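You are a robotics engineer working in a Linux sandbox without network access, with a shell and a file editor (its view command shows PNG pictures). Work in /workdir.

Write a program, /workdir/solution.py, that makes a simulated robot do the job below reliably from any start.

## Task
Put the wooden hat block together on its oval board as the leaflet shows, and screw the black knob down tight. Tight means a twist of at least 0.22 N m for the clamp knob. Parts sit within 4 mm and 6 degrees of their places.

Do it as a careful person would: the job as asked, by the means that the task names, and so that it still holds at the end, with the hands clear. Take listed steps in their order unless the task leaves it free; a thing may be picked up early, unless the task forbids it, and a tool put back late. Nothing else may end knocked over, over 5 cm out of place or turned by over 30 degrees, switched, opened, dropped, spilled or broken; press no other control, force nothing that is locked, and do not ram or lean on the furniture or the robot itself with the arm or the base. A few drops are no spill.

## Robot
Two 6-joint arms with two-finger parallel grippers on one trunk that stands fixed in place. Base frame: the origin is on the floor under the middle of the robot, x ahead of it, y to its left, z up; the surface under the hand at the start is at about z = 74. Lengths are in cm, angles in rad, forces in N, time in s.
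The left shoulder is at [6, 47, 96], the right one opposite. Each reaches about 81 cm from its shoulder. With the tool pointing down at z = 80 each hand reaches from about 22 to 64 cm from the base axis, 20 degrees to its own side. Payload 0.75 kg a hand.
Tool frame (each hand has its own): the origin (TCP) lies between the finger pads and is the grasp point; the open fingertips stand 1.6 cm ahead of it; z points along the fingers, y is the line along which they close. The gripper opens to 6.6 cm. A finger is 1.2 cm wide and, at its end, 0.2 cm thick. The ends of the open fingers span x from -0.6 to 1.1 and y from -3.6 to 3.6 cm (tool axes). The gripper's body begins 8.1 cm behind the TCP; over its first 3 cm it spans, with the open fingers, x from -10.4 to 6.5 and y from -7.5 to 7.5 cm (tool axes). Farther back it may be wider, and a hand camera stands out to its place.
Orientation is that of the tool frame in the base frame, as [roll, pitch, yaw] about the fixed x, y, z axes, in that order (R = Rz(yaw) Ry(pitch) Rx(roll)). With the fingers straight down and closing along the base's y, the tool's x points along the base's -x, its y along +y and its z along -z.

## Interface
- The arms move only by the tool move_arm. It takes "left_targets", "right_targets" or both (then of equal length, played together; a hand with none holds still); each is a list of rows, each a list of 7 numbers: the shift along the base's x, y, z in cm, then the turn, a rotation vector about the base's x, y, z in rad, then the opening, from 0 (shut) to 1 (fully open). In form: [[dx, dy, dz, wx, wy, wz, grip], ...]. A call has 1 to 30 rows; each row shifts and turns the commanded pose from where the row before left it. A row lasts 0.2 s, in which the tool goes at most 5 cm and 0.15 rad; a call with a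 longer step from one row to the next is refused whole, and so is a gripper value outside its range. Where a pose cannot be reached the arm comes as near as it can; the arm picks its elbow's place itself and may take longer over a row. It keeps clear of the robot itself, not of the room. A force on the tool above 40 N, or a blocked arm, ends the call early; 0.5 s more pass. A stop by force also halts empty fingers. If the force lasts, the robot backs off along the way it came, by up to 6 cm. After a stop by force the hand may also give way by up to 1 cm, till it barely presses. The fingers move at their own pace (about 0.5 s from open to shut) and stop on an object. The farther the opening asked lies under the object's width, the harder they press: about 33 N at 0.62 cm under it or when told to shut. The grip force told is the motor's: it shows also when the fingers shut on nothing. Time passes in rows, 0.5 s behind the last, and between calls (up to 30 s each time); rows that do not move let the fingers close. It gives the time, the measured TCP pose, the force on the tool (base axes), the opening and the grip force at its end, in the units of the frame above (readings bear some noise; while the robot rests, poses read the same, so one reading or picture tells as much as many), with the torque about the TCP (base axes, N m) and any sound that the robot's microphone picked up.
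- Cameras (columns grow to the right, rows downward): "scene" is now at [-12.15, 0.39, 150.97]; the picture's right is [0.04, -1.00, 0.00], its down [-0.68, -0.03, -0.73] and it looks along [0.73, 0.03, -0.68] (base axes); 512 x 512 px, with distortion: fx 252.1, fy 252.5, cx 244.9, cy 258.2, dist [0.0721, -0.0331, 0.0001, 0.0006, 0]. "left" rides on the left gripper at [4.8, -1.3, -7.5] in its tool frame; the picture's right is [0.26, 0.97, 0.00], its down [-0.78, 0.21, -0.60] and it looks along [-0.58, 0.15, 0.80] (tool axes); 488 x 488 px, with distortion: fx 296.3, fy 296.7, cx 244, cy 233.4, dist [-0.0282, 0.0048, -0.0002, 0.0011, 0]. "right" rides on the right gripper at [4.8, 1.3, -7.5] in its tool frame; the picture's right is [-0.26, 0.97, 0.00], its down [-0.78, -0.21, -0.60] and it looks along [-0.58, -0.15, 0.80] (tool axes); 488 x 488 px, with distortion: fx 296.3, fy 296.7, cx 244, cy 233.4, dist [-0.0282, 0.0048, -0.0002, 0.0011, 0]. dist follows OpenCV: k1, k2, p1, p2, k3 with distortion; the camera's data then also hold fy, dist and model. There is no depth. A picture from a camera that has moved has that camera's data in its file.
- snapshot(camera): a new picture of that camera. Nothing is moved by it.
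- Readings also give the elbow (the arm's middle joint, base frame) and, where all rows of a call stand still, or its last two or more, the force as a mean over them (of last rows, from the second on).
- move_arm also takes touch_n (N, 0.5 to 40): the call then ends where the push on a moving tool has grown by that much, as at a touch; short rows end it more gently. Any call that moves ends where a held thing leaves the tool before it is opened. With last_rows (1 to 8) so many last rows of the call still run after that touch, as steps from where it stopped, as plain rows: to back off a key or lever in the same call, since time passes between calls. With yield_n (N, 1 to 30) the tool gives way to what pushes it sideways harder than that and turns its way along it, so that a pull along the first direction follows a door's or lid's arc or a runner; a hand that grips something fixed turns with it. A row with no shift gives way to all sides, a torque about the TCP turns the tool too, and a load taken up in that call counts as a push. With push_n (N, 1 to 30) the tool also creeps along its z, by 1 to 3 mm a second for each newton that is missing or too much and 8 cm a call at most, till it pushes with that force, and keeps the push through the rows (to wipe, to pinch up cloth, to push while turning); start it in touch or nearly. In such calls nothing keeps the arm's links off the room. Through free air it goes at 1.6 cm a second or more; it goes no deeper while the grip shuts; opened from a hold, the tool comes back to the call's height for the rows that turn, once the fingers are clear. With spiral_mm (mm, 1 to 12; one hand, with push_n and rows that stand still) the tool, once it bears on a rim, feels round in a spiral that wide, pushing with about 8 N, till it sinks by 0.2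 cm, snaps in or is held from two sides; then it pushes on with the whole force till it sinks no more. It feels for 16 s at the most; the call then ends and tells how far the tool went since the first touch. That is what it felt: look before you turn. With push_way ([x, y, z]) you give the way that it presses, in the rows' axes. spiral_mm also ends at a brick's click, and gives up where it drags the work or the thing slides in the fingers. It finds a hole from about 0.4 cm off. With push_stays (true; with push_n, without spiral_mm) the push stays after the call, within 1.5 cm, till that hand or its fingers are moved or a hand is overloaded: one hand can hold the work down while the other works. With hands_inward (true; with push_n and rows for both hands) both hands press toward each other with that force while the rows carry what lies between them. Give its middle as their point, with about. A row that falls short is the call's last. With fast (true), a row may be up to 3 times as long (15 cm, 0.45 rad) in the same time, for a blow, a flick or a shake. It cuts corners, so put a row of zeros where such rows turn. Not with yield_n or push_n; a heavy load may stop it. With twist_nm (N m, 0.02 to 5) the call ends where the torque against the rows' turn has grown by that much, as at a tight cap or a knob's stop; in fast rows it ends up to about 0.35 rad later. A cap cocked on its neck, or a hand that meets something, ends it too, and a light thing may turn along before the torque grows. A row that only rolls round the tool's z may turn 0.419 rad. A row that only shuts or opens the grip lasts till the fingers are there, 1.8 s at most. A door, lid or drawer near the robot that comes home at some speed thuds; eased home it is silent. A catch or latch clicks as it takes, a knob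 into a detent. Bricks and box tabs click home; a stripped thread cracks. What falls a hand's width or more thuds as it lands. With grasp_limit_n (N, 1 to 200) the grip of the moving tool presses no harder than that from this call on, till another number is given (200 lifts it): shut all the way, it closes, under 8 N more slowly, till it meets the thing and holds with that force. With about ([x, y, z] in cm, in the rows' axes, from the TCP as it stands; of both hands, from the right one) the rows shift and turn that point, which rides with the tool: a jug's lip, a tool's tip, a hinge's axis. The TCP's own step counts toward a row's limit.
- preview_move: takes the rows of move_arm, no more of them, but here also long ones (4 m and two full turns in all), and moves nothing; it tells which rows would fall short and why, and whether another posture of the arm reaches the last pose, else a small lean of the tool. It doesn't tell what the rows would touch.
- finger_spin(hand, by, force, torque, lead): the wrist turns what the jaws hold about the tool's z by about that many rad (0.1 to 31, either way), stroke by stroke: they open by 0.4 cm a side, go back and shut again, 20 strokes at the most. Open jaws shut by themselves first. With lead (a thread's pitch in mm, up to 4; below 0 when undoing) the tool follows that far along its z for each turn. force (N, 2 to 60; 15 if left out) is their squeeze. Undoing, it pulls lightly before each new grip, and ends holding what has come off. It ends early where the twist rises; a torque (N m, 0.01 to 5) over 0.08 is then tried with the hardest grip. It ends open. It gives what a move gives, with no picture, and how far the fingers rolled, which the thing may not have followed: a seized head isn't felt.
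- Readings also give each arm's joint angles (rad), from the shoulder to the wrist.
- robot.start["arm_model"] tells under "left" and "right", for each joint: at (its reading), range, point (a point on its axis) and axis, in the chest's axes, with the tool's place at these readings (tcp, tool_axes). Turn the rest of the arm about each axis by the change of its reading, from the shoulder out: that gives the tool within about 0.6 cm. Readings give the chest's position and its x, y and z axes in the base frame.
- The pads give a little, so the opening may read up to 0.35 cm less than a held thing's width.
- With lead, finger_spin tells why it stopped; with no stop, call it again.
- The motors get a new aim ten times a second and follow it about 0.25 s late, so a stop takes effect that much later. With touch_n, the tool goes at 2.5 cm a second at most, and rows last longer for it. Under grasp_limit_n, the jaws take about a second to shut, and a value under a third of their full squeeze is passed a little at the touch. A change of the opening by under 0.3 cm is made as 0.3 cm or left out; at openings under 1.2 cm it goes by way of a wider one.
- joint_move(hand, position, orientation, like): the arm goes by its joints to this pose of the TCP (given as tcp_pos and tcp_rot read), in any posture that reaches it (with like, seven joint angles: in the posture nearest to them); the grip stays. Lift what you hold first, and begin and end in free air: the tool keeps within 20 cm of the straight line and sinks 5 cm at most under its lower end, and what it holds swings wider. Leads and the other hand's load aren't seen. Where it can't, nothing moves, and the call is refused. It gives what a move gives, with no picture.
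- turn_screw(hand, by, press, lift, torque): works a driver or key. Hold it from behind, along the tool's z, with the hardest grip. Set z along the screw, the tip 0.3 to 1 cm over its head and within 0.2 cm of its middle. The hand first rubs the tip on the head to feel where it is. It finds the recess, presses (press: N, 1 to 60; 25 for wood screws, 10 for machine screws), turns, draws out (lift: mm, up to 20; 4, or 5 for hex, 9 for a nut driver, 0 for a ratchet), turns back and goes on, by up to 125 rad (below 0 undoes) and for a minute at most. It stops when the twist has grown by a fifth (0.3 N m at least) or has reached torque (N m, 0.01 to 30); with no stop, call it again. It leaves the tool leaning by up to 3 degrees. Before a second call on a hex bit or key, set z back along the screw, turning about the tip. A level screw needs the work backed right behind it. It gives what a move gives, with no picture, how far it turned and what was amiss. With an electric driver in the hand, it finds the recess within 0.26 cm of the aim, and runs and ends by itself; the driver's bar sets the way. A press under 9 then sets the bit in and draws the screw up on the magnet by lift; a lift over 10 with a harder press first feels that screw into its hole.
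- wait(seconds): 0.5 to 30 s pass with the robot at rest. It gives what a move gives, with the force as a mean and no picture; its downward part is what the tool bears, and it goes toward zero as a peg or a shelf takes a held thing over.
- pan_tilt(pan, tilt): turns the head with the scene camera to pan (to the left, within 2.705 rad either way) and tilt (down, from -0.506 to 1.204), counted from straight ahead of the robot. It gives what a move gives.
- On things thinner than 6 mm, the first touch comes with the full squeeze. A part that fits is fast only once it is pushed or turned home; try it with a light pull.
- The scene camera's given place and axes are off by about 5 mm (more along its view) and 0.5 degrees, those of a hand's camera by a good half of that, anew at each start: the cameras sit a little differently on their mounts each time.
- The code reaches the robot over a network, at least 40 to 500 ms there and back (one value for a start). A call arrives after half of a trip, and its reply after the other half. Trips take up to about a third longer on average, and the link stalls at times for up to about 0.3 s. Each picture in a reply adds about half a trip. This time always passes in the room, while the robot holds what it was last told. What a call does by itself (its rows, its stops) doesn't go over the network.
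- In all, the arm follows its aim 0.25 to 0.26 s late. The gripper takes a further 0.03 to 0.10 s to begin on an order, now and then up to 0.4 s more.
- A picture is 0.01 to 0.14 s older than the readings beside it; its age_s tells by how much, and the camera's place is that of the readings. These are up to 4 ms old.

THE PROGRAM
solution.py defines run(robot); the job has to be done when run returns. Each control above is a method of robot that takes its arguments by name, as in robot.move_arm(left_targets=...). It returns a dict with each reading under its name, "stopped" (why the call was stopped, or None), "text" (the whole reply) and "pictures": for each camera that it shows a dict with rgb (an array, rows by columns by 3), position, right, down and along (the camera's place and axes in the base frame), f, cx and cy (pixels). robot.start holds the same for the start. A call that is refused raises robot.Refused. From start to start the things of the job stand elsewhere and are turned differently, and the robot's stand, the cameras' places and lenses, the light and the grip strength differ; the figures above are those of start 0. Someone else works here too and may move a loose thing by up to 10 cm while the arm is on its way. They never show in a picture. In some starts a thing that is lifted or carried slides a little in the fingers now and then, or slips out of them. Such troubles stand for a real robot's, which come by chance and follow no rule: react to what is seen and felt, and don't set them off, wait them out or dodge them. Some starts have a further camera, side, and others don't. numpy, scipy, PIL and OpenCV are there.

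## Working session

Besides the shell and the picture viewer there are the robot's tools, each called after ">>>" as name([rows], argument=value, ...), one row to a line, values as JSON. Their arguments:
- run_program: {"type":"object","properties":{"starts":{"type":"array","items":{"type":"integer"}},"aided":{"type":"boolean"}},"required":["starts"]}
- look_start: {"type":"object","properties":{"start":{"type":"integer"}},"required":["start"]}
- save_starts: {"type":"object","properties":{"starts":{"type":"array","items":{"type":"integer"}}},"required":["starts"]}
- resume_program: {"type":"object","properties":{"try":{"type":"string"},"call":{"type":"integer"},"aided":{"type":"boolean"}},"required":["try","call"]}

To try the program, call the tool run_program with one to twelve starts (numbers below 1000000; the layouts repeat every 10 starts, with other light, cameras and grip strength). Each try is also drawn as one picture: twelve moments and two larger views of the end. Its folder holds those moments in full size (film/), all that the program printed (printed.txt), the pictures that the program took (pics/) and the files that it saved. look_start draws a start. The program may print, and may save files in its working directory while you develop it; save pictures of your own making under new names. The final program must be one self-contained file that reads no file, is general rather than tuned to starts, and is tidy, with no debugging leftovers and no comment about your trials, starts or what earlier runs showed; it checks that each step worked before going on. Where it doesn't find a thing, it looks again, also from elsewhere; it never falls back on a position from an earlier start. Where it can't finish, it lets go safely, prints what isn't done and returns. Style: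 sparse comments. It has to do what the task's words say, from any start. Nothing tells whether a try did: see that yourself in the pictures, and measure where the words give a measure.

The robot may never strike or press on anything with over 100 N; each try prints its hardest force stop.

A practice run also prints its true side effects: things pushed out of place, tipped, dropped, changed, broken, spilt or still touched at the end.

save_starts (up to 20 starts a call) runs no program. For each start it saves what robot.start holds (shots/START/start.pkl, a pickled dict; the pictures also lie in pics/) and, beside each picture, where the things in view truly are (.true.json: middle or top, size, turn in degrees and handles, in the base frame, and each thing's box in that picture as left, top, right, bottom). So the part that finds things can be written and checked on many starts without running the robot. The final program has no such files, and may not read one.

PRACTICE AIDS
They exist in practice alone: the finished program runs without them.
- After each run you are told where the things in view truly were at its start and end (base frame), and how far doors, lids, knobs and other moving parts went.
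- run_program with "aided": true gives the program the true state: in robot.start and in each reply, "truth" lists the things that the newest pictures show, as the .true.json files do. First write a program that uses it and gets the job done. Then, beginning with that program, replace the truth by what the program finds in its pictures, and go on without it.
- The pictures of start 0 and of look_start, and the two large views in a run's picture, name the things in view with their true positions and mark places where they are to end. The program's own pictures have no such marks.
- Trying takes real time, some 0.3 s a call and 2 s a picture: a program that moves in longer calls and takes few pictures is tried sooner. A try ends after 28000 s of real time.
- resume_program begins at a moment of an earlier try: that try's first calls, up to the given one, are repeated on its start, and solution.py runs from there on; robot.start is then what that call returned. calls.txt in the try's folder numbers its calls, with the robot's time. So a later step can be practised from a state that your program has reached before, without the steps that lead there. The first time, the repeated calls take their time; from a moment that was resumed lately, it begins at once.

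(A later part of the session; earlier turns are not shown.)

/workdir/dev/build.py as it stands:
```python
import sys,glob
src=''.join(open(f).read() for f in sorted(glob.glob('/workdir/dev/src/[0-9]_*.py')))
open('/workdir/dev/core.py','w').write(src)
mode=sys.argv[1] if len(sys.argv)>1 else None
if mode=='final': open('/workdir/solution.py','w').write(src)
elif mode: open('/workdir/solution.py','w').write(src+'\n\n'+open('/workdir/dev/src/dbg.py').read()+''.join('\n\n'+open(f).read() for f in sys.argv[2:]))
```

```bash
cd /workdir; export OMP_NUM_THREADS=1 OPENBLAS_NUM_THREADS=1; (python dev/mock.py 0 1 2 3 4 > /tmp/m1.txt 2>&1 &) ; python dev/mock.py 5 6 7 8 9; sleep 12; cat /tmp/m1.txt; python dev/build.py dbg
```

```text
5 robot 650s looks 129 cpu 32s OK ['end 2(69 6)>(41 -19)', 'side 2(60 -19)>(32 -4)', 'end 1(66 34)>(49 28)', 'centre 1(61 -36)>(35 -10)', 'l/18']
6 robot 533s looks 109 cpu 16s OK ['l/41']
7 robot 591s looks 119 cpu 17s OK ['short 1(40 25)>(35 13)', 'side 2(68 -31)>(55 -28)', 'r/17']
8 robot 629s looks 119 cpu 22s OK ['short 2(51 -8)>(35 -4)', 'centre 1(45 -28)>(32 -4)', 'l/41']
9 robot 651s looks 129 cpu 29s OK ['long 2(36 -21)>(35 -10)', 'side 2(68 -27)>(38 -10)', 'end 2(65 -5)>(35 1)', 'centre 1(49 -9)>(35 -1)', 'l/41']
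0 robot 708s looks 129 cpu 28s OK ['short 2(41 -19)>(38 -13)', 'side 2(52 -21)>(41 -10)', 'end 2(62 -12)>(32 -4)', 'centre 1(41 -42)>(32 -4)', 'l/41']
1 robot 549s looks 114 cpu 24s OK ['end 1(64 10)>(44 22)', 'r/17']
2 robot 603s looks 114 cpu 17s OK ['end 2(71 -26)>(58 -19)', 'l/41']
3 robot 633s looks 124 cpu 26s OK ['side 1(63 35)>(61 40)', 'end 1(70 21)>(44 25)', 'centre 1(54 -43)>(32 -10)', 'l/17']
4 robot 542s looks 114 cpu 22s OK ['end 1(58 19)>(52 19)', 'r/17']
```

>>> run_program(starts=[1,2,4,5,6,7], aided=true)

```text
start 1: the program ran to its end; ended at 0 s after 0 calls; force stops 0; side effects: none; picture: runs/028_start1/film.png
truly, at the start (base frame, cm): block board middle [45.5, 0.0, 80.8], turned -90.0 degrees; long brim piece middle [31.7, 31.0, 75.1], turned -87.0 degrees; long brim piece middle [31.3, -34.4, 75.1], turned -94.0 degrees; short brim piece middle [42.6, 27.8, 75.1], turned -170.0 degrees; short brim piece middle [43.4, -26.9, 75.1], turned -155.0 degrees; crown side piece middle [60.8, 36.3, 78.6], turned -85.0 degrees; crown side piece middle [73.2, -27.6, 78.6], turned 7.0 degrees; crown end piece middle [64.4, 10.4, 78.2], turned -104.0 degrees; crown end piece middle [57.5, -21.4, 78.2], turned -68.0 degrees; centre block middle [58.1, -32.6, 78.2], turned 152.0 degrees; dark crease bar middle [56.6, 21.3, 75.0], turned 2.0 degrees; clamp knob middle [50.8, 35.7, 75.0], turned -86.0 degrees
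truly, at the end (base frame, cm): block board middle [45.5, 0.0, 80.8], turned -90.0 degrees; long brim piece middle [31.7, 31.0, 75.1], turned -87.0 degrees; long brim piece middle [31.3, -34.4, 75.1], turned -94.0 degrees; short brim piece middle [42.6, 27.8, 75.1], turned -170.0 degrees; short brim piece middle [43.4, -26.9, 75.1], turned -155.0 degrees; crown side piece middle [60.8, 36.3, 78.6], turned -85.0 degrees; crown side piece middle [73.2, -27.6, 78.6], turned 7.0 degrees; crown end piece middle [64.4, 10.4, 78.2], turned -104.0 degrees; crown end piece middle [57.5, -21.4, 78.2], turned -68.0 degrees; centre block middle [58.1, -32.6, 78.2], turned 152.0 degrees; dark crease bar middle [56.6, 21.3, 75.0], turned 2.0 degrees; clamp knob middle [50.8, 35.7, 75.0], turned -86.0 degrees
Traceback (most recent call last):
  File "solution.py", line 1907, in work
    if self.advance():
  File "solution.py", line 2020, in _checkpoint
    _pk.dump(s.__dict__,open('cp_%d.pkl'%_S['n'],'wb')); s.robot,s.arms,s.belief,s.reply=r,arms,b,rep; _p('CHECKPOINT',a,'real %.0f'%(_tm.time()-_S['t0']))
_pickle.PicklingError: Can't pickle <class '<run_path>.Shot'>: import of module '<run_path>' failed

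During handling of the above exception, another exception occurred:

Traceback (most recent call last):
  File "solution.py", line 2032, in run
    try: _main(_Rec(robot))
  File "solution.py", line 1927, in run
    Job(robot).work()
  File "solution.py", line 1909, in work
    except (Trouble, self.robot.Refused) as trouble:
AttributeError: 'NoneType' object has no attribute 'Refused'

0 END t 0 real 0 cpu 1

start 2: the program ran to its end; ended at 0 s after 0 calls; force stops 0; side effects: none; picture: runs/028_start2/film.png
truly, at the start (base frame, cm): block board middle [42.1, 6.5, 80.8], turned -177.0 degrees; long brim piece middle [30.0, 37.1, 75.1], turned -87.0 degrees; long brim piece middle [30.7, -24.6, 75.1], turned -87.0 degrees; short brim piece middle [41.6, 31.4, 75.1], turned 173.0 degrees; short brim piece middle [41.8, -21.8, 75.1], turned 176.0 degrees; crown side piece middle [57.0, 46.8, 78.6], turned 2.0 degrees; crown side piece middle [51.7, -27.1, 78.6], turned 94.0 degrees; crown end piece middle [54.1, 27.5, 78.2], turned -19.0 degrees; crown end piece middle [70.7, -25.9, 78.2], turned 12.0 degrees; centre block middle [45.2, -44.8, 78.2], turned -38.0 degrees; dark crease bar middle [54.3, 36.6, 75.0], turned 5.0 degrees; clamp knob middle [35.4, 53.5, 75.0], turned 75.0 degrees
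truly, at the end (base frame, cm): block board middle [42.1, 6.5, 80.8], turned -177.0 degrees; long brim piece middle [30.0, 37.1, 75.1], turned -87.0 degrees; long brim piece middle [30.7, -24.6, 75.1], turned -87.0 degrees; short brim piece middle [41.6, 31.4, 75.1], turned 173.0 degrees; short brim piece middle [41.8, -21.8, 75.1], turned 176.0 degrees; crown side piece middle [57.0, 46.8, 78.6], turned 2.0 degrees; crown side piece middle [51.7, -27.1, 78.6], turned 94.0 degrees; crown end piece middle [54.1, 27.5, 78.2], turned -19.0 degrees; crown end piece middle [70.7, -25.9, 78.2], turned 12.0 degrees; centre block middle [45.2, -44.8, 78.2], turned -38.0 degrees; dark crease bar middle [54.3, 36.6, 75.0], turned 5.0 degrees; clamp knob middle [35.4, 53.5, 75.0], turned 75.0 degrees
Traceback (most recent call last):
  File "solution.py", line 1907, in work
    if self.advance():
  File "solution.py", line 2020, in _checkpoint
    _pk.dump(s.__dict__,open('cp_%d.pkl'%_S['n'],'wb')); s.robot,s.arms,s.belief,s.reply=r,arms,b,rep; _p('CHECKPOINT',a,'real %.0f'%(_tm.time()-_S['t0']))
_pickle.PicklingError: Can't pickle <class '<run_path>.Shot'>: import of module '<run_path>' failed

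During handling of the above exception, another exception occurred:

Traceback (most recent call last):
  File "solution.py", line 2032, in run
    try: _main(_Rec(robot))
  File "solution.py", line 1927, in run
    Job(robot).work()
  File "solution.py", line 1909, in work
    except (Trouble, self.robot.Refused) as trouble:
AttributeError: 'NoneType' object has no attribute 'Refused'

0 END t 0 real 0 cpu 1

start 4: the program ran to its end; ended at 0 s after 0 calls; force stops 0; side effects: none; picture: runs/028_start4/film.png
truly, at the start (base frame, cm): block board middle [45.5, 0.0, 80.8], turned -90.0 degrees; long brim piece middle [31.5, 30.1, 75.1], turned -80.0 degrees; long brim piece middle [30.7, -33.7, 75.1], turned -92.0 degrees; short brim piece middle [48.3, 49.7, 75.1], turned -9.0 degrees; short brim piece middle [45.2, -25.1, 75.1], turned -180.0 degrees; crown side piece middle [59.4, 34.0, 78.6], turned -106.0 degrees; crown side piece middle [61.3, -39.1, 78.6], turned 95.0 degrees; crown end piece middle [58.4, 19.4, 78.2], turned -79.0 degrees; crown end piece middle [59.3, -20.7, 78.2], turned -103.0 degrees; centre block middle [34.6, -50.4, 78.2], turned -20.0 degrees; dark crease bar middle [46.0, 24.2, 75.0], turned -129.0 degrees; clamp knob middle [42.4, 35.6, 75.0], turned -167.0 degrees; leaflet middle [76.3, -5.0, 87.3], turned -96.0 degrees
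truly, at the end (base frame, cm): block board middle [45.5, 0.0, 80.8], turned -90.0 degrees; long brim piece middle [31.5, 30.1, 75.1], turned -80.0 degrees; long brim piece middle [30.7, -33.7, 75.1], turned -92.0 degrees; short brim piece middle [48.3, 49.7, 75.1], turned -9.0 degrees; short brim piece middle [45.2, -25.1, 75.1], turned -180.0 degrees; crown side piece middle [59.4, 34.0, 78.6], turned -106.0 degrees; crown side piece middle [61.3, -39.1, 78.6], turned 95.0 degrees; crown end piece middle [58.4, 19.4, 78.2], turned -79.0 degrees; crown end piece middle [59.3, -20.7, 78.2], turned -103.0 degrees; centre block middle [34.6, -50.4, 78.2], turned -20.0 degrees; dark crease bar middle [46.0, 24.2, 75.0], turned -129.0 degrees; clamp knob middle [42.4, 35.6, 75.0], turned -167.0 degrees; leaflet middle [76.3, -5.0, 87.3], turned -96.0 degrees
Traceback (most recent call last):
  File "solution.py", line 1907, in work
    if self.advance():
  File "solution.py", line 2020, in _checkpoint
    _pk.dump(s.__dict__,open('cp_%d.pkl'%_S['n'],'wb')); s.robot,s.arms,s.belief,s.reply=r,arms,b,rep; _p('CHECKPOINT',a,'real %.0f'%(_tm.time()-_S['t0']))
_pickle.PicklingError: Can't pickle <class '<run_path>.Shot'>: import of module '<run_path>' failed

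During handling of the above exception, another exception occurred:

Traceback (most recent call last):
  File "solution.py", line 2032, in run
    try: _main(_Rec(robot))
  File "solution.py", line 1927, in run
    Job(robot).work()
  File "solution.py", line 1909, in work
    except (Trouble, self.robot.Refused) as trouble:
AttributeError: 'NoneType' object has no attribute 'Refused'

0 END t 0 real 0 cpu 1

start 5: the program ran to its end; ended at 0 s after 0 calls; force stops 0; side effects: none; picture: runs/028_start5/film.png
truly, at the start (base frame, cm): block board middle [49.6, 6.3, 80.8], turned -88.0 degrees; long brim piece middle [33.6, 38.5, 75.1], turned 93.0 degrees; long brim piece middle [34.6, -29.3, 75.1], turned 89.0 degrees; short brim piece middle [43.5, 34.0, 75.1], turned 2.0 degrees; short brim piece middle [45.1, -24.7, 75.1], turned -179.0 degrees; crown side piece middle [64.7, 53.0, 78.6], turned 73.0 degrees; crown side piece middle [59.7, -19.2, 78.6], turned 37.0 degrees; crown end piece middle [66.0, 33.8, 78.2], turned -110.0 degrees; crown end piece middle [69.2, 6.1, 78.2], turned 29.0 degrees; centre block middle [60.8, -36.3, 78.2], turned 25.0 degrees; dark crease bar middle [55.9, 34.3, 75.0], turned -68.0 degrees; clamp knob middle [47.8, 51.1, 75.0], turned 83.0 degrees
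truly, at the end (base frame, cm): block board middle [49.6, 6.3, 80.8], turned -88.0 degrees; long brim piece middle [33.6, 38.5, 75.1], turned 93.0 degrees; long brim piece middle [34.6, -29.3, 75.1], turned 89.0 degrees; short brim piece middle [43.5, 34.0, 75.1], turned 2.0 degrees; short brim piece middle [45.1, -24.7, 75.1], turned -179.0 degrees; crown side piece middle [64.7, 53.0, 78.6], turned 73.0 degrees; crown side piece middle [59.7, -19.2, 78.6], turned 37.0 degrees; crown end piece middle [66.0, 33.8, 78.2], turned -110.0 degrees; crown end piece middle [69.2, 6.1, 78.2], turned 29.0 degrees; centre block middle [60.8, -36.3, 78.2], turned 25.0 degrees; dark crease bar middle [55.9, 34.3, 75.0], turned -68.0 degrees; clamp knob middle [47.8, 51.1, 75.0], turned 83.0 degrees
Traceback (most recent call last):
  File "solution.py", line 1907, in work
    if self.advance():
  File "solution.py", line 2020, in _checkpoint
    _pk.dump(s.__dict__,open('cp_%d.pkl'%_S['n'],'wb')); s.robot,s.arms,s.belief,s.reply=r,arms,b,rep; _p('CHECKPOINT',a,'real %.0f'%(_tm.time()-_S['t0']))
_pickle.PicklingError: Can't pickle <class '<run_path>.Shot'>: import of module '<run_path>' failed

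During handling of the above exception, another exception occurred:

Traceback (most recent call last):
  File "solution.py", line 2032, in run
    try: _main(_Rec(robot))
  File "solution.py", line 1927, in run
    Job(robot).work()
  File "solution.py", line 1909, in work
    except (Trouble, self.robot.Refused) as trouble:
AttributeError: 'NoneType' object has no attribute 'Refused'

0 END t 0 real 0 cpu 1

start 6: the program ran to its end; ended at 0 s after 0 calls; force stops 0; side effects: none; picture: runs/028_start6/film.png
truly, at the start (base frame, cm): block board middle [44.5, 7.6, 80.8], turned -91.0 degrees; long brim piece middle [29.4, 41.7, 75.1], turned -87.0 degrees; long brim piece middle [31.0, -24.6, 75.1], turned -98.0 degrees; short brim piece middle [39.3, 32.7, 75.1], turned -177.0 degrees; short brim piece middle [50.1, -18.7, 75.1], turned 47.0 degrees; crown side piece middle [59.4, 46.2, 78.6], turned -98.0 degrees; crown side piece middle [67.8, -24.9, 78.6], turned -104.0 degrees; crown end piece middle [41.8, 51.7, 78.2], turned 93.0 degrees; crown end piece middle [63.7, 10.7, 78.2], turned -123.0 degrees; centre block middle [46.8, -37.2, 78.2], turned 55.0 degrees; dark crease bar middle [49.3, 40.4, 75.0], turned -104.0 degrees; clamp knob middle [51.7, 27.4, 75.0], turned -144.0 degrees
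truly, at the end (base frame, cm): block board middle [44.5, 7.6, 80.8], turned -91.0 degrees; long brim piece middle [29.4, 41.7, 75.1], turned -87.0 degrees; long brim piece middle [31.0, -24.6, 75.1], turned -98.0 degrees; short brim piece middle [39.3, 32.7, 75.1], turned -177.0 degrees; short brim piece middle [50.1, -18.7, 75.1], turned 47.0 degrees; crown side piece middle [59.4, 46.2, 78.6], turned -98.0 degrees; crown side piece middle [67.8, -24.9, 78.6], turned -104.0 degrees; crown end piece middle [41.8, 51.7, 78.2], turned 93.0 degrees; crown end piece middle [63.7, 10.7, 78.2], turned -123.0 degrees; centre block middle [46.8, -37.2, 78.2], turned 55.0 degrees; dark crease bar middle [49.3, 40.4, 75.0], turned -104.0 degrees; clamp knob middle [51.7, 27.4, 75.0], turned -144.0 degrees
Traceback (most recent call last):
  File "solution.py", line 1907, in work
    if self.advance():
  File "solution.py", line 2020, in _checkpoint
    _pk.dump(s.__dict__,open('cp_%d.pkl'%_S['n'],'wb')); s.robot,s.arms,s.belief,s.reply=r,arms,b,rep; _p('CHECKPOINT',a,'real %.0f'%(_tm.time()-_S['t0']))
_pickle.PicklingError: Can't pickle <class '<run_path>.Shot'>: import of module '<run_path>' failed

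During handling of the above exception, another exception occurred:

Traceback (most recent call last):
  File "solution.py", line 2032, in run
    try: _main(_Rec(robot))
  File "solution.py", line 1927, in run
    Job(robot).work()
  File "solution.py", line 1909, in work
    except (Trouble, self.robot.Refused) as trouble:
AttributeError: 'NoneType' object has no attribute 'Refused'

0 END t 0 real 0 cpu 1

start 7: the program ran to its end; ended at 0 s after 0 calls; force stops 0; side effects: none; picture: runs/028_start7/film.png
truly, at the start (base frame, cm): block board middle [48.0, -3.2, 80.8], turned 177.0 degrees; long brim piece middle [29.9, 35.5, 75.1], turned -89.0 degrees; long brim piece middle [31.6, -31.3, 75.1], turned -90.0 degrees; short brim piece middle [39.5, 25.2, 75.1], turned -179.0 degrees; short brim piece middle [56.4, -48.9, 75.1], turned -163.0 degrees; crown side piece middle [59.0, 32.4, 78.6], turned -92.0 degrees; crown side piece middle [68.3, -31.0, 78.6], turned 177.0 degrees; crown end piece middle [53.8, 16.7, 78.2], turned -124.0 degrees; crown end piece middle [42.9, -23.3, 78.2], turned 93.0 degrees; centre block middle [44.4, -40.9, 78.2], turned -130.0 degrees; dark crease bar middle [48.6, 28.5, 75.0], turned -89.0 degrees; clamp knob middle [48.7, 47.4, 75.0], turned 45.0 degrees
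truly, at the end (base frame, cm): block board middle [48.0, -3.2, 80.8], turned 177.0 degrees; long brim piece middle [29.9, 35.5, 75.1], turned -89.0 degrees; long brim piece middle [31.6, -31.3, 75.1], turned -90.0 degrees; short brim piece middle [39.5, 25.2, 75.1], turned -179.0 degrees; short brim piece middle [56.4, -48.9, 75.1], turned -163.0 degrees; crown side piece middle [59.0, 32.4, 78.6], turned -92.0 degrees; crown side piece middle [68.3, -31.0, 78.6], turned 177.0 degrees; crown end piece middle [53.8, 16.7, 78.2], turned -124.0 degrees; crown end piece middle [42.9, -23.3, 78.2], turned 93.0 degrees; centre block middle [44.4, -40.9, 78.2], turned -130.0 degrees; dark crease bar middle [48.6, 28.5, 75.0], turned -89.0 degrees; clamp knob middle [48.7, 47.4, 75.0], turned 45.0 degrees
Traceback (most recent call last):
  File "solution.py", line 1907, in work
    if self.advance():
  File "solution.py", line 2020, in _checkpoint
    _pk.dump(s.__dict__,open('cp_%d.pkl'%_S['n'],'wb')); s.robot,s.arms,s.belief,s.reply=r,arms,b,rep; _p('CHECKPOINT',a,'real %.0f'%(_tm.time()-_S['t0']))
_pickle.PicklingError: Can't pickle <class '<run_path>.Shot'>: import of module '<run_path>' failed

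During handling of the above exception, another exception occurred:

Traceback (most recent call last):
  File "solution.py", line 2032, in run
    try: _main(_Rec(robot))
  File "solution.py", line 1927, in run
    Job(robot).work()
  File "solution.py", line 1909, in work
    except (Trouble, self.robot.Refused) as trouble:
AttributeError: 'NoneType' object has no attribute 'Refused'

0 END t 0 real 0 cpu 1
```

```bash
cd /workdir; ls; ls dev dev/src; wc -l dev/src/*; cat dev/src/dbg.py
```

```text
dev
pics
runs
shots
solution.py
start0
dev:
ba.py
build.py
cal_f.py
cal_p.py
cal_p2.py
cal_p3.py
core.py
dtools.py
ed.py
err.pkl
err.py
err2.py
err2lib.py
explore_lib.py
fric.py
g.json
g3.json
jerr.py
kin0.py
logv.py
mock.py
multi.py
old
plansim.py
poses2.pkl
pr.sh
res.py
shapes.py
sheet.py
src
surv.py
tools.py
vis.py

dev/src:
1_base.py
2_vision.py
3_motion.py
4_job.py
dbg.py
   331 dev/src/1_base.py
   397 dev/src/2_vision.py
   338 dev/src/3_motion.py
   861 dev/src/4_job.py
   107 dev/src/dbg.py
  2034 total
import pickle as _pk, os as _os, time as _tm, traceback as _tb, functools as _ft, sys as _sys
np.set_printoptions(precision=3, suppress=True, linewidth=200)
_NAMES={'block board':'board','long brim piece':'long','short brim piece':'short','crown side piece':'side','crown end piece':'end','centre block':'centre','dark crease bar':'bar','clamp knob':'knob'}
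_S=dict(n=0,log=[],job=None,truth=None,t0=_tm.time(),t=0)
def _slim(r):
    r=dict(r)
    if r.get('pictures'): r['pictures']={c:{**p,'rgb':cv2.imencode('.jpg',np.asarray(p['rgb'],np.uint8),[1,98,cv2.IMWRITE_JPEG_SAMPLING_FACTOR,cv2.IMWRITE_JPEG_SAMPLING_FACTOR_444])[1]} for c,p in r['pictures'].items()}
    return r
class _Rec:
    def __init__(s,r): s._r=r; s.start=r.start; s.Refused=r.Refused; _S['log'].append(('start',{},dict(r.start)))
    def __getattr__(s,n):
        if n.startswith('_'): raise AttributeError(n)
        def f(**k):
            _S['n']+=1
            try: r=getattr(s._r,n)(**k)
            except s.Refused as e:
                _S['log'].append((n,k,str(e))); _p('REFUSED',n,e); raise
            _S['log'].append((n,k,_slim(r))); _S['t']=r.get('time_s',_S['t'])
            if r.get('truth'): _S['truth']=r['truth']
            extra=[l[:200] for l in r['text'].split('\n') if l.strip() and not l.startswith(('left_','right_','chest','head','time')) and 'joints allow' not in l and n!='snapshot']
            extra=[l for l in extra if not l.startswith(('stops so far','stopped in'))]
            if r.get('stopped') or extra: _p('NOTE',n,(r.get('stopped') or '')[:100],extra[:4])
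            return r
        return f
_LOG=open('log.txt','w') if __name__!='core' else None
def _p(*a): print('%4d %6.1f'%(_S['n'],_S['t']),*a,file=_LOG,flush=True)
def _P(*a): _p(*a); print(_S['n'],*a)
def _f(m): return '(%.2f %.2f %.2f | %.1f %.1f %.1f)'%(*m[:3],*np.degrees(m[3:]))
def _xy(T): return '(%.1f %.1f %.1f %.0f)'%(*T[:3,3],np.degrees(np.arctan2(T[1,0],T[0,0])))
def _wrap(cls,name,after=None,before=None):
    if not hasattr(cls,name): return
    old=getattr(cls,name)
    def new(s,*a,**k):
        if before: before(s,*a,**k)
        r=old(s,*a,**k)
        if after: after(s,r,*a,**k)
        return r
    setattr(cls,name,new)
def _keep(job,shot,tag):
    _S.setdefault('views',[]).append((_S['n'],tag,shot.camera,copy.copy(job.belief).__dict__|dict(P=job.belief.P.astype(np.float32),slot=dict(job.belief.slot),local=dict(job.belief.local),carrier=dict(job.belief.carrier),joints=dict(job.belief.joints),offsets={h:v.copy() for h,v in job.belief.offsets.items()}),dict(job.gains)))
_fit=fit
def fit(belief,shot,names,widest=10.0):
    r=_fit(belief,shot,names,widest); _S['shares']=r[1]; return r
def _sh(): return ' '.join('%s:%.2f/%d'%(n.replace(' ',''),*v) for n,v in _S.get('shares',{}).items())
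_wrap(Job,'observe',lambda s,r,shot,names,*a:(_keep(s,shot,'observe'),_p('  observe',shot.camera[:5],_sh(),'AMISS %s'%r[1] if r[1] else '')))
_wrap(Job,'look',lambda s,r,c:_S.update(shot=r))
_wrap(Job,'inspect',lambda s,r,shot,name:(_keep(s,shot,'inspect'),_p('  inspect',name,_xy(s.belief.pose(name)))))
def _survey(s,r,*a):
    _keep(s,_S['shot'],'survey'); _p('survey',' '.join(n.replace(' ','')+_xy(s.belief.pose(n)) for n in bodies(s.belief) if n not in s.seated and s.belief.carrier[n] is None),'LOST %s'%s.lost() if s.lost() else '')
_wrap(Job,'survey',_survey)
_wrap(Job,'calibrate',lambda s,r,h:_p('calibrated',h,s.belief.offsets[h][:9],'sd',np.sqrt(np.diag(s.belief.P))[s.belief.slot[h]][:9],'mount',_f(gap(s.belief.local[h+' camera'],s.mounts[h]))))
def _appr(s,r,name,k,aside):
    r=r[0]; G=GRASPS[kind_of(name)][0][r[2]]
    _p('PICK',name,k,'aside' if aside else '','%.2f'%r[0],r[1],'at',apply(G,PINCH).round(1),'lean %.0f'%np.degrees(np.arcsin(G[2,0])),_xy(s.belief.pose(name)),'' if r[3] is None else 'stop '+_xy(r[3]))
_wrap(Job,'approach',_appr)
def _tmiss(s,name,k):
    tr=_S['truth'] or []; P=lambda t:frame(about(2,np.radians(t['yaw'])),[*t['centre'][:2],t['foot_top_z'][0]])
    b=[t for t in tr if t['name']=='block board']; ps=[t for t in tr if _NAMES.get(t['name'])==kind_of(name)]
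    if not b or not ps: return 'T?'
    B=frame(P(b[0])[:3,:3],[*b[0]['centre'][:2],74.2])
    if (B[:3,0]@s.belief.pose('board')[:3,0])<0: B=B@frame(about(2,np.pi))
    ms=[(gap(inv(B@seats_of(kind_of(name))[k])@P(t),np.eye(4)),t) for t in ps]; m,t=min(ms,key=lambda m:norm(m[0][:3]))
    if kind_of(name) in('centre','bar'): m[5]=(m[5]+np.pi/2)%np.pi-np.pi/2
    return 'T(%.2f %.2f %.2f | tilt %s yaw %.0f)'%(*m[:3],t.get('tilt'),np.degrees(m[5]))
_wrap(Job,'gauge',lambda s,r,shot,name,k,*a:(_keep(s,shot,'gauge'),_p('GAUGE',name,r,_f(s.miss(name,k)) if name in s.belief.local else '',_tmiss(s,name,k),_sh())))
_wrap(Job,'gather',lambda s,r,shot,*a:_keep(s,shot,'gather'))
_wrap(Job,'audit',lambda s,r,*a:_p('AUDIT',a,s.faults,' '.join(n.replace(' ','')+_f(s.miss(n,j)) for n,j in s.seated.items())))
_wrap(Job,'hunt',None,lambda s,n:_P('HUNT',n))
_wrap(Job,'push_down',None,lambda s,n:_P('PUSH',n))
_wrap(Job,'find_board',lambda s,r,shot:_p('FOUND BOARD',_xy(s.belief.pose('board'))))
_wrap(Job,'stroke',lambda s,r:_p('STROKE',r[0],len(r[1]),'lean %.0f'%np.degrees(np.arccos(-r[1][0,2,2]))))
_wrap(Job,'knob_height',lambda s,r,h:_p('KNOB est %.2f'%r,_tr('knob'),_tr('bar'),_f(s.miss(KNOB,0))))
_wrap(Job,'turn',lambda s,r,arm,*a:_p('TURN',r[0],np.round(r[1],2),'w',arm.width,s.reply[arm.hand+'_grasp_force'],_f(gap(arm.pose(),arm.pose(arm.aim)))))
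_Trouble_init=Trouble.__init__
def _ti(s,*a):
    _Trouble_init(s,*a); j=_S.get('job')
    _p('TROUBLE',a,[f.name for f in _tb.extract_stack() if f.name not in('new','_ti')][-7:],[(arm.load,_xy(j.belief.pose(arm.load)),arm.width) for arm in j.arms.values() if arm.load] if j else '')
Trouble.__init__=_ti
def _watch(s,r,arm):
    n=arm.load; k=min((0,1),key=lambda k:norm(s.miss(n,k)))
    _p('  held',n,'w %.2f'%arm.width,'in hand',_f(gap(s.belief.local[n],_S.get('held',s.belief.local[n]))),'slack',_f(s.belief.offsets[arm.hand][9:]),r,'miss',_f(s.miss(n,k)) if norm(s.miss(n,k)[:2])<5 else '')
_wrap(Job,'watch',_watch,lambda s,arm:_S.update(held=s.belief.local[arm.load].copy()))
_wrap(Arm,'settle',lambda s,r,goal,*a:_p('  settle',_S['n']-_S['n0'],_f(gap(s.pose(),goal)),'lag',(s.lag*1000).round()),lambda s,*a:_S.update(n0=_S['n']))
_wrap(Arm,'glide',lambda s,r,goal,*a,**k:_p('  glide',_f(gap(s.pose(),np.reshape(goal,(-1,4,4))[-1])),'F',s.job.reply[s.hand+'_force']))
_wrap(Arm,'rise',lambda s,r,*a:_p('  rise',_f(gap(s.pose(),s.pose(s.aim))),'lag',(s.lag*1000).round()))
_wrap(Arm,'grip',lambda s,r,o,**k:_p('  grip %.2f -> %.2f'%(o,s.width),s.job.reply[s.hand+'_grasp_force']))
def _checkpoint(s,*a):
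    _S['job']=s
    r=s.robot; s.robot=None; rep=s.reply; s.reply={k:v for k,v in rep.items() if k!='pictures'}
    arms=s.arms; s.arms={h:{k:v for k,v in a.__dict__.items() if k!='job'} for h,a in arms.items()}; b=s.belief; s.belief=b.__dict__
    _pk.dump(s.__dict__,open('cp_%d.pkl'%_S['n'],'wb')); s.robot,s.arms,s.belief,s.reply=r,arms,b,rep; _p('CHECKPOINT',a,'real %.0f'%(_tm.time()-_S['t0']))
_wrap(Job,'advance',None,_checkpoint)
def _restore(robot,blob,n):
    job=Job.__new__(Job); job.__dict__.update(_pk.loads(blob)); job.robot=robot
    b=Belief(); b.__dict__.update(job.belief); job.belief=b
    for h,d in list(job.arms.items()):
        a=Arm.__new__(Arm); a.sense=np.zeros(6); a.__dict__.update(d); a.job=job; job.arms[h]=a
    _S['n']=_S['base']=n; _S['job']=job; return job
def _tr(word):
    return [(t['foot_top_z'][0],t['yaw']) for t in (_S['truth'] or []) if word in t['name']]
_main=run
def run(robot):
    try: _main(_Rec(robot))
    except Exception: print(''.join(l for l in _tb.format_exc().splitlines(True) if 'in new' not in l and 'r=old' not in l and '^^' not in l)[-900:])
    finally:
        _P('END t %.0f'%_S['t'],'real %.0f cpu %.0f'%(_tm.time()-_S['t0'],_tm.process_time()))
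        _pk.dump(dict(log=_S['log'],views=_S.get('views',[]),base=_S.get('base',0)),open('log.pkl','wb'))
```

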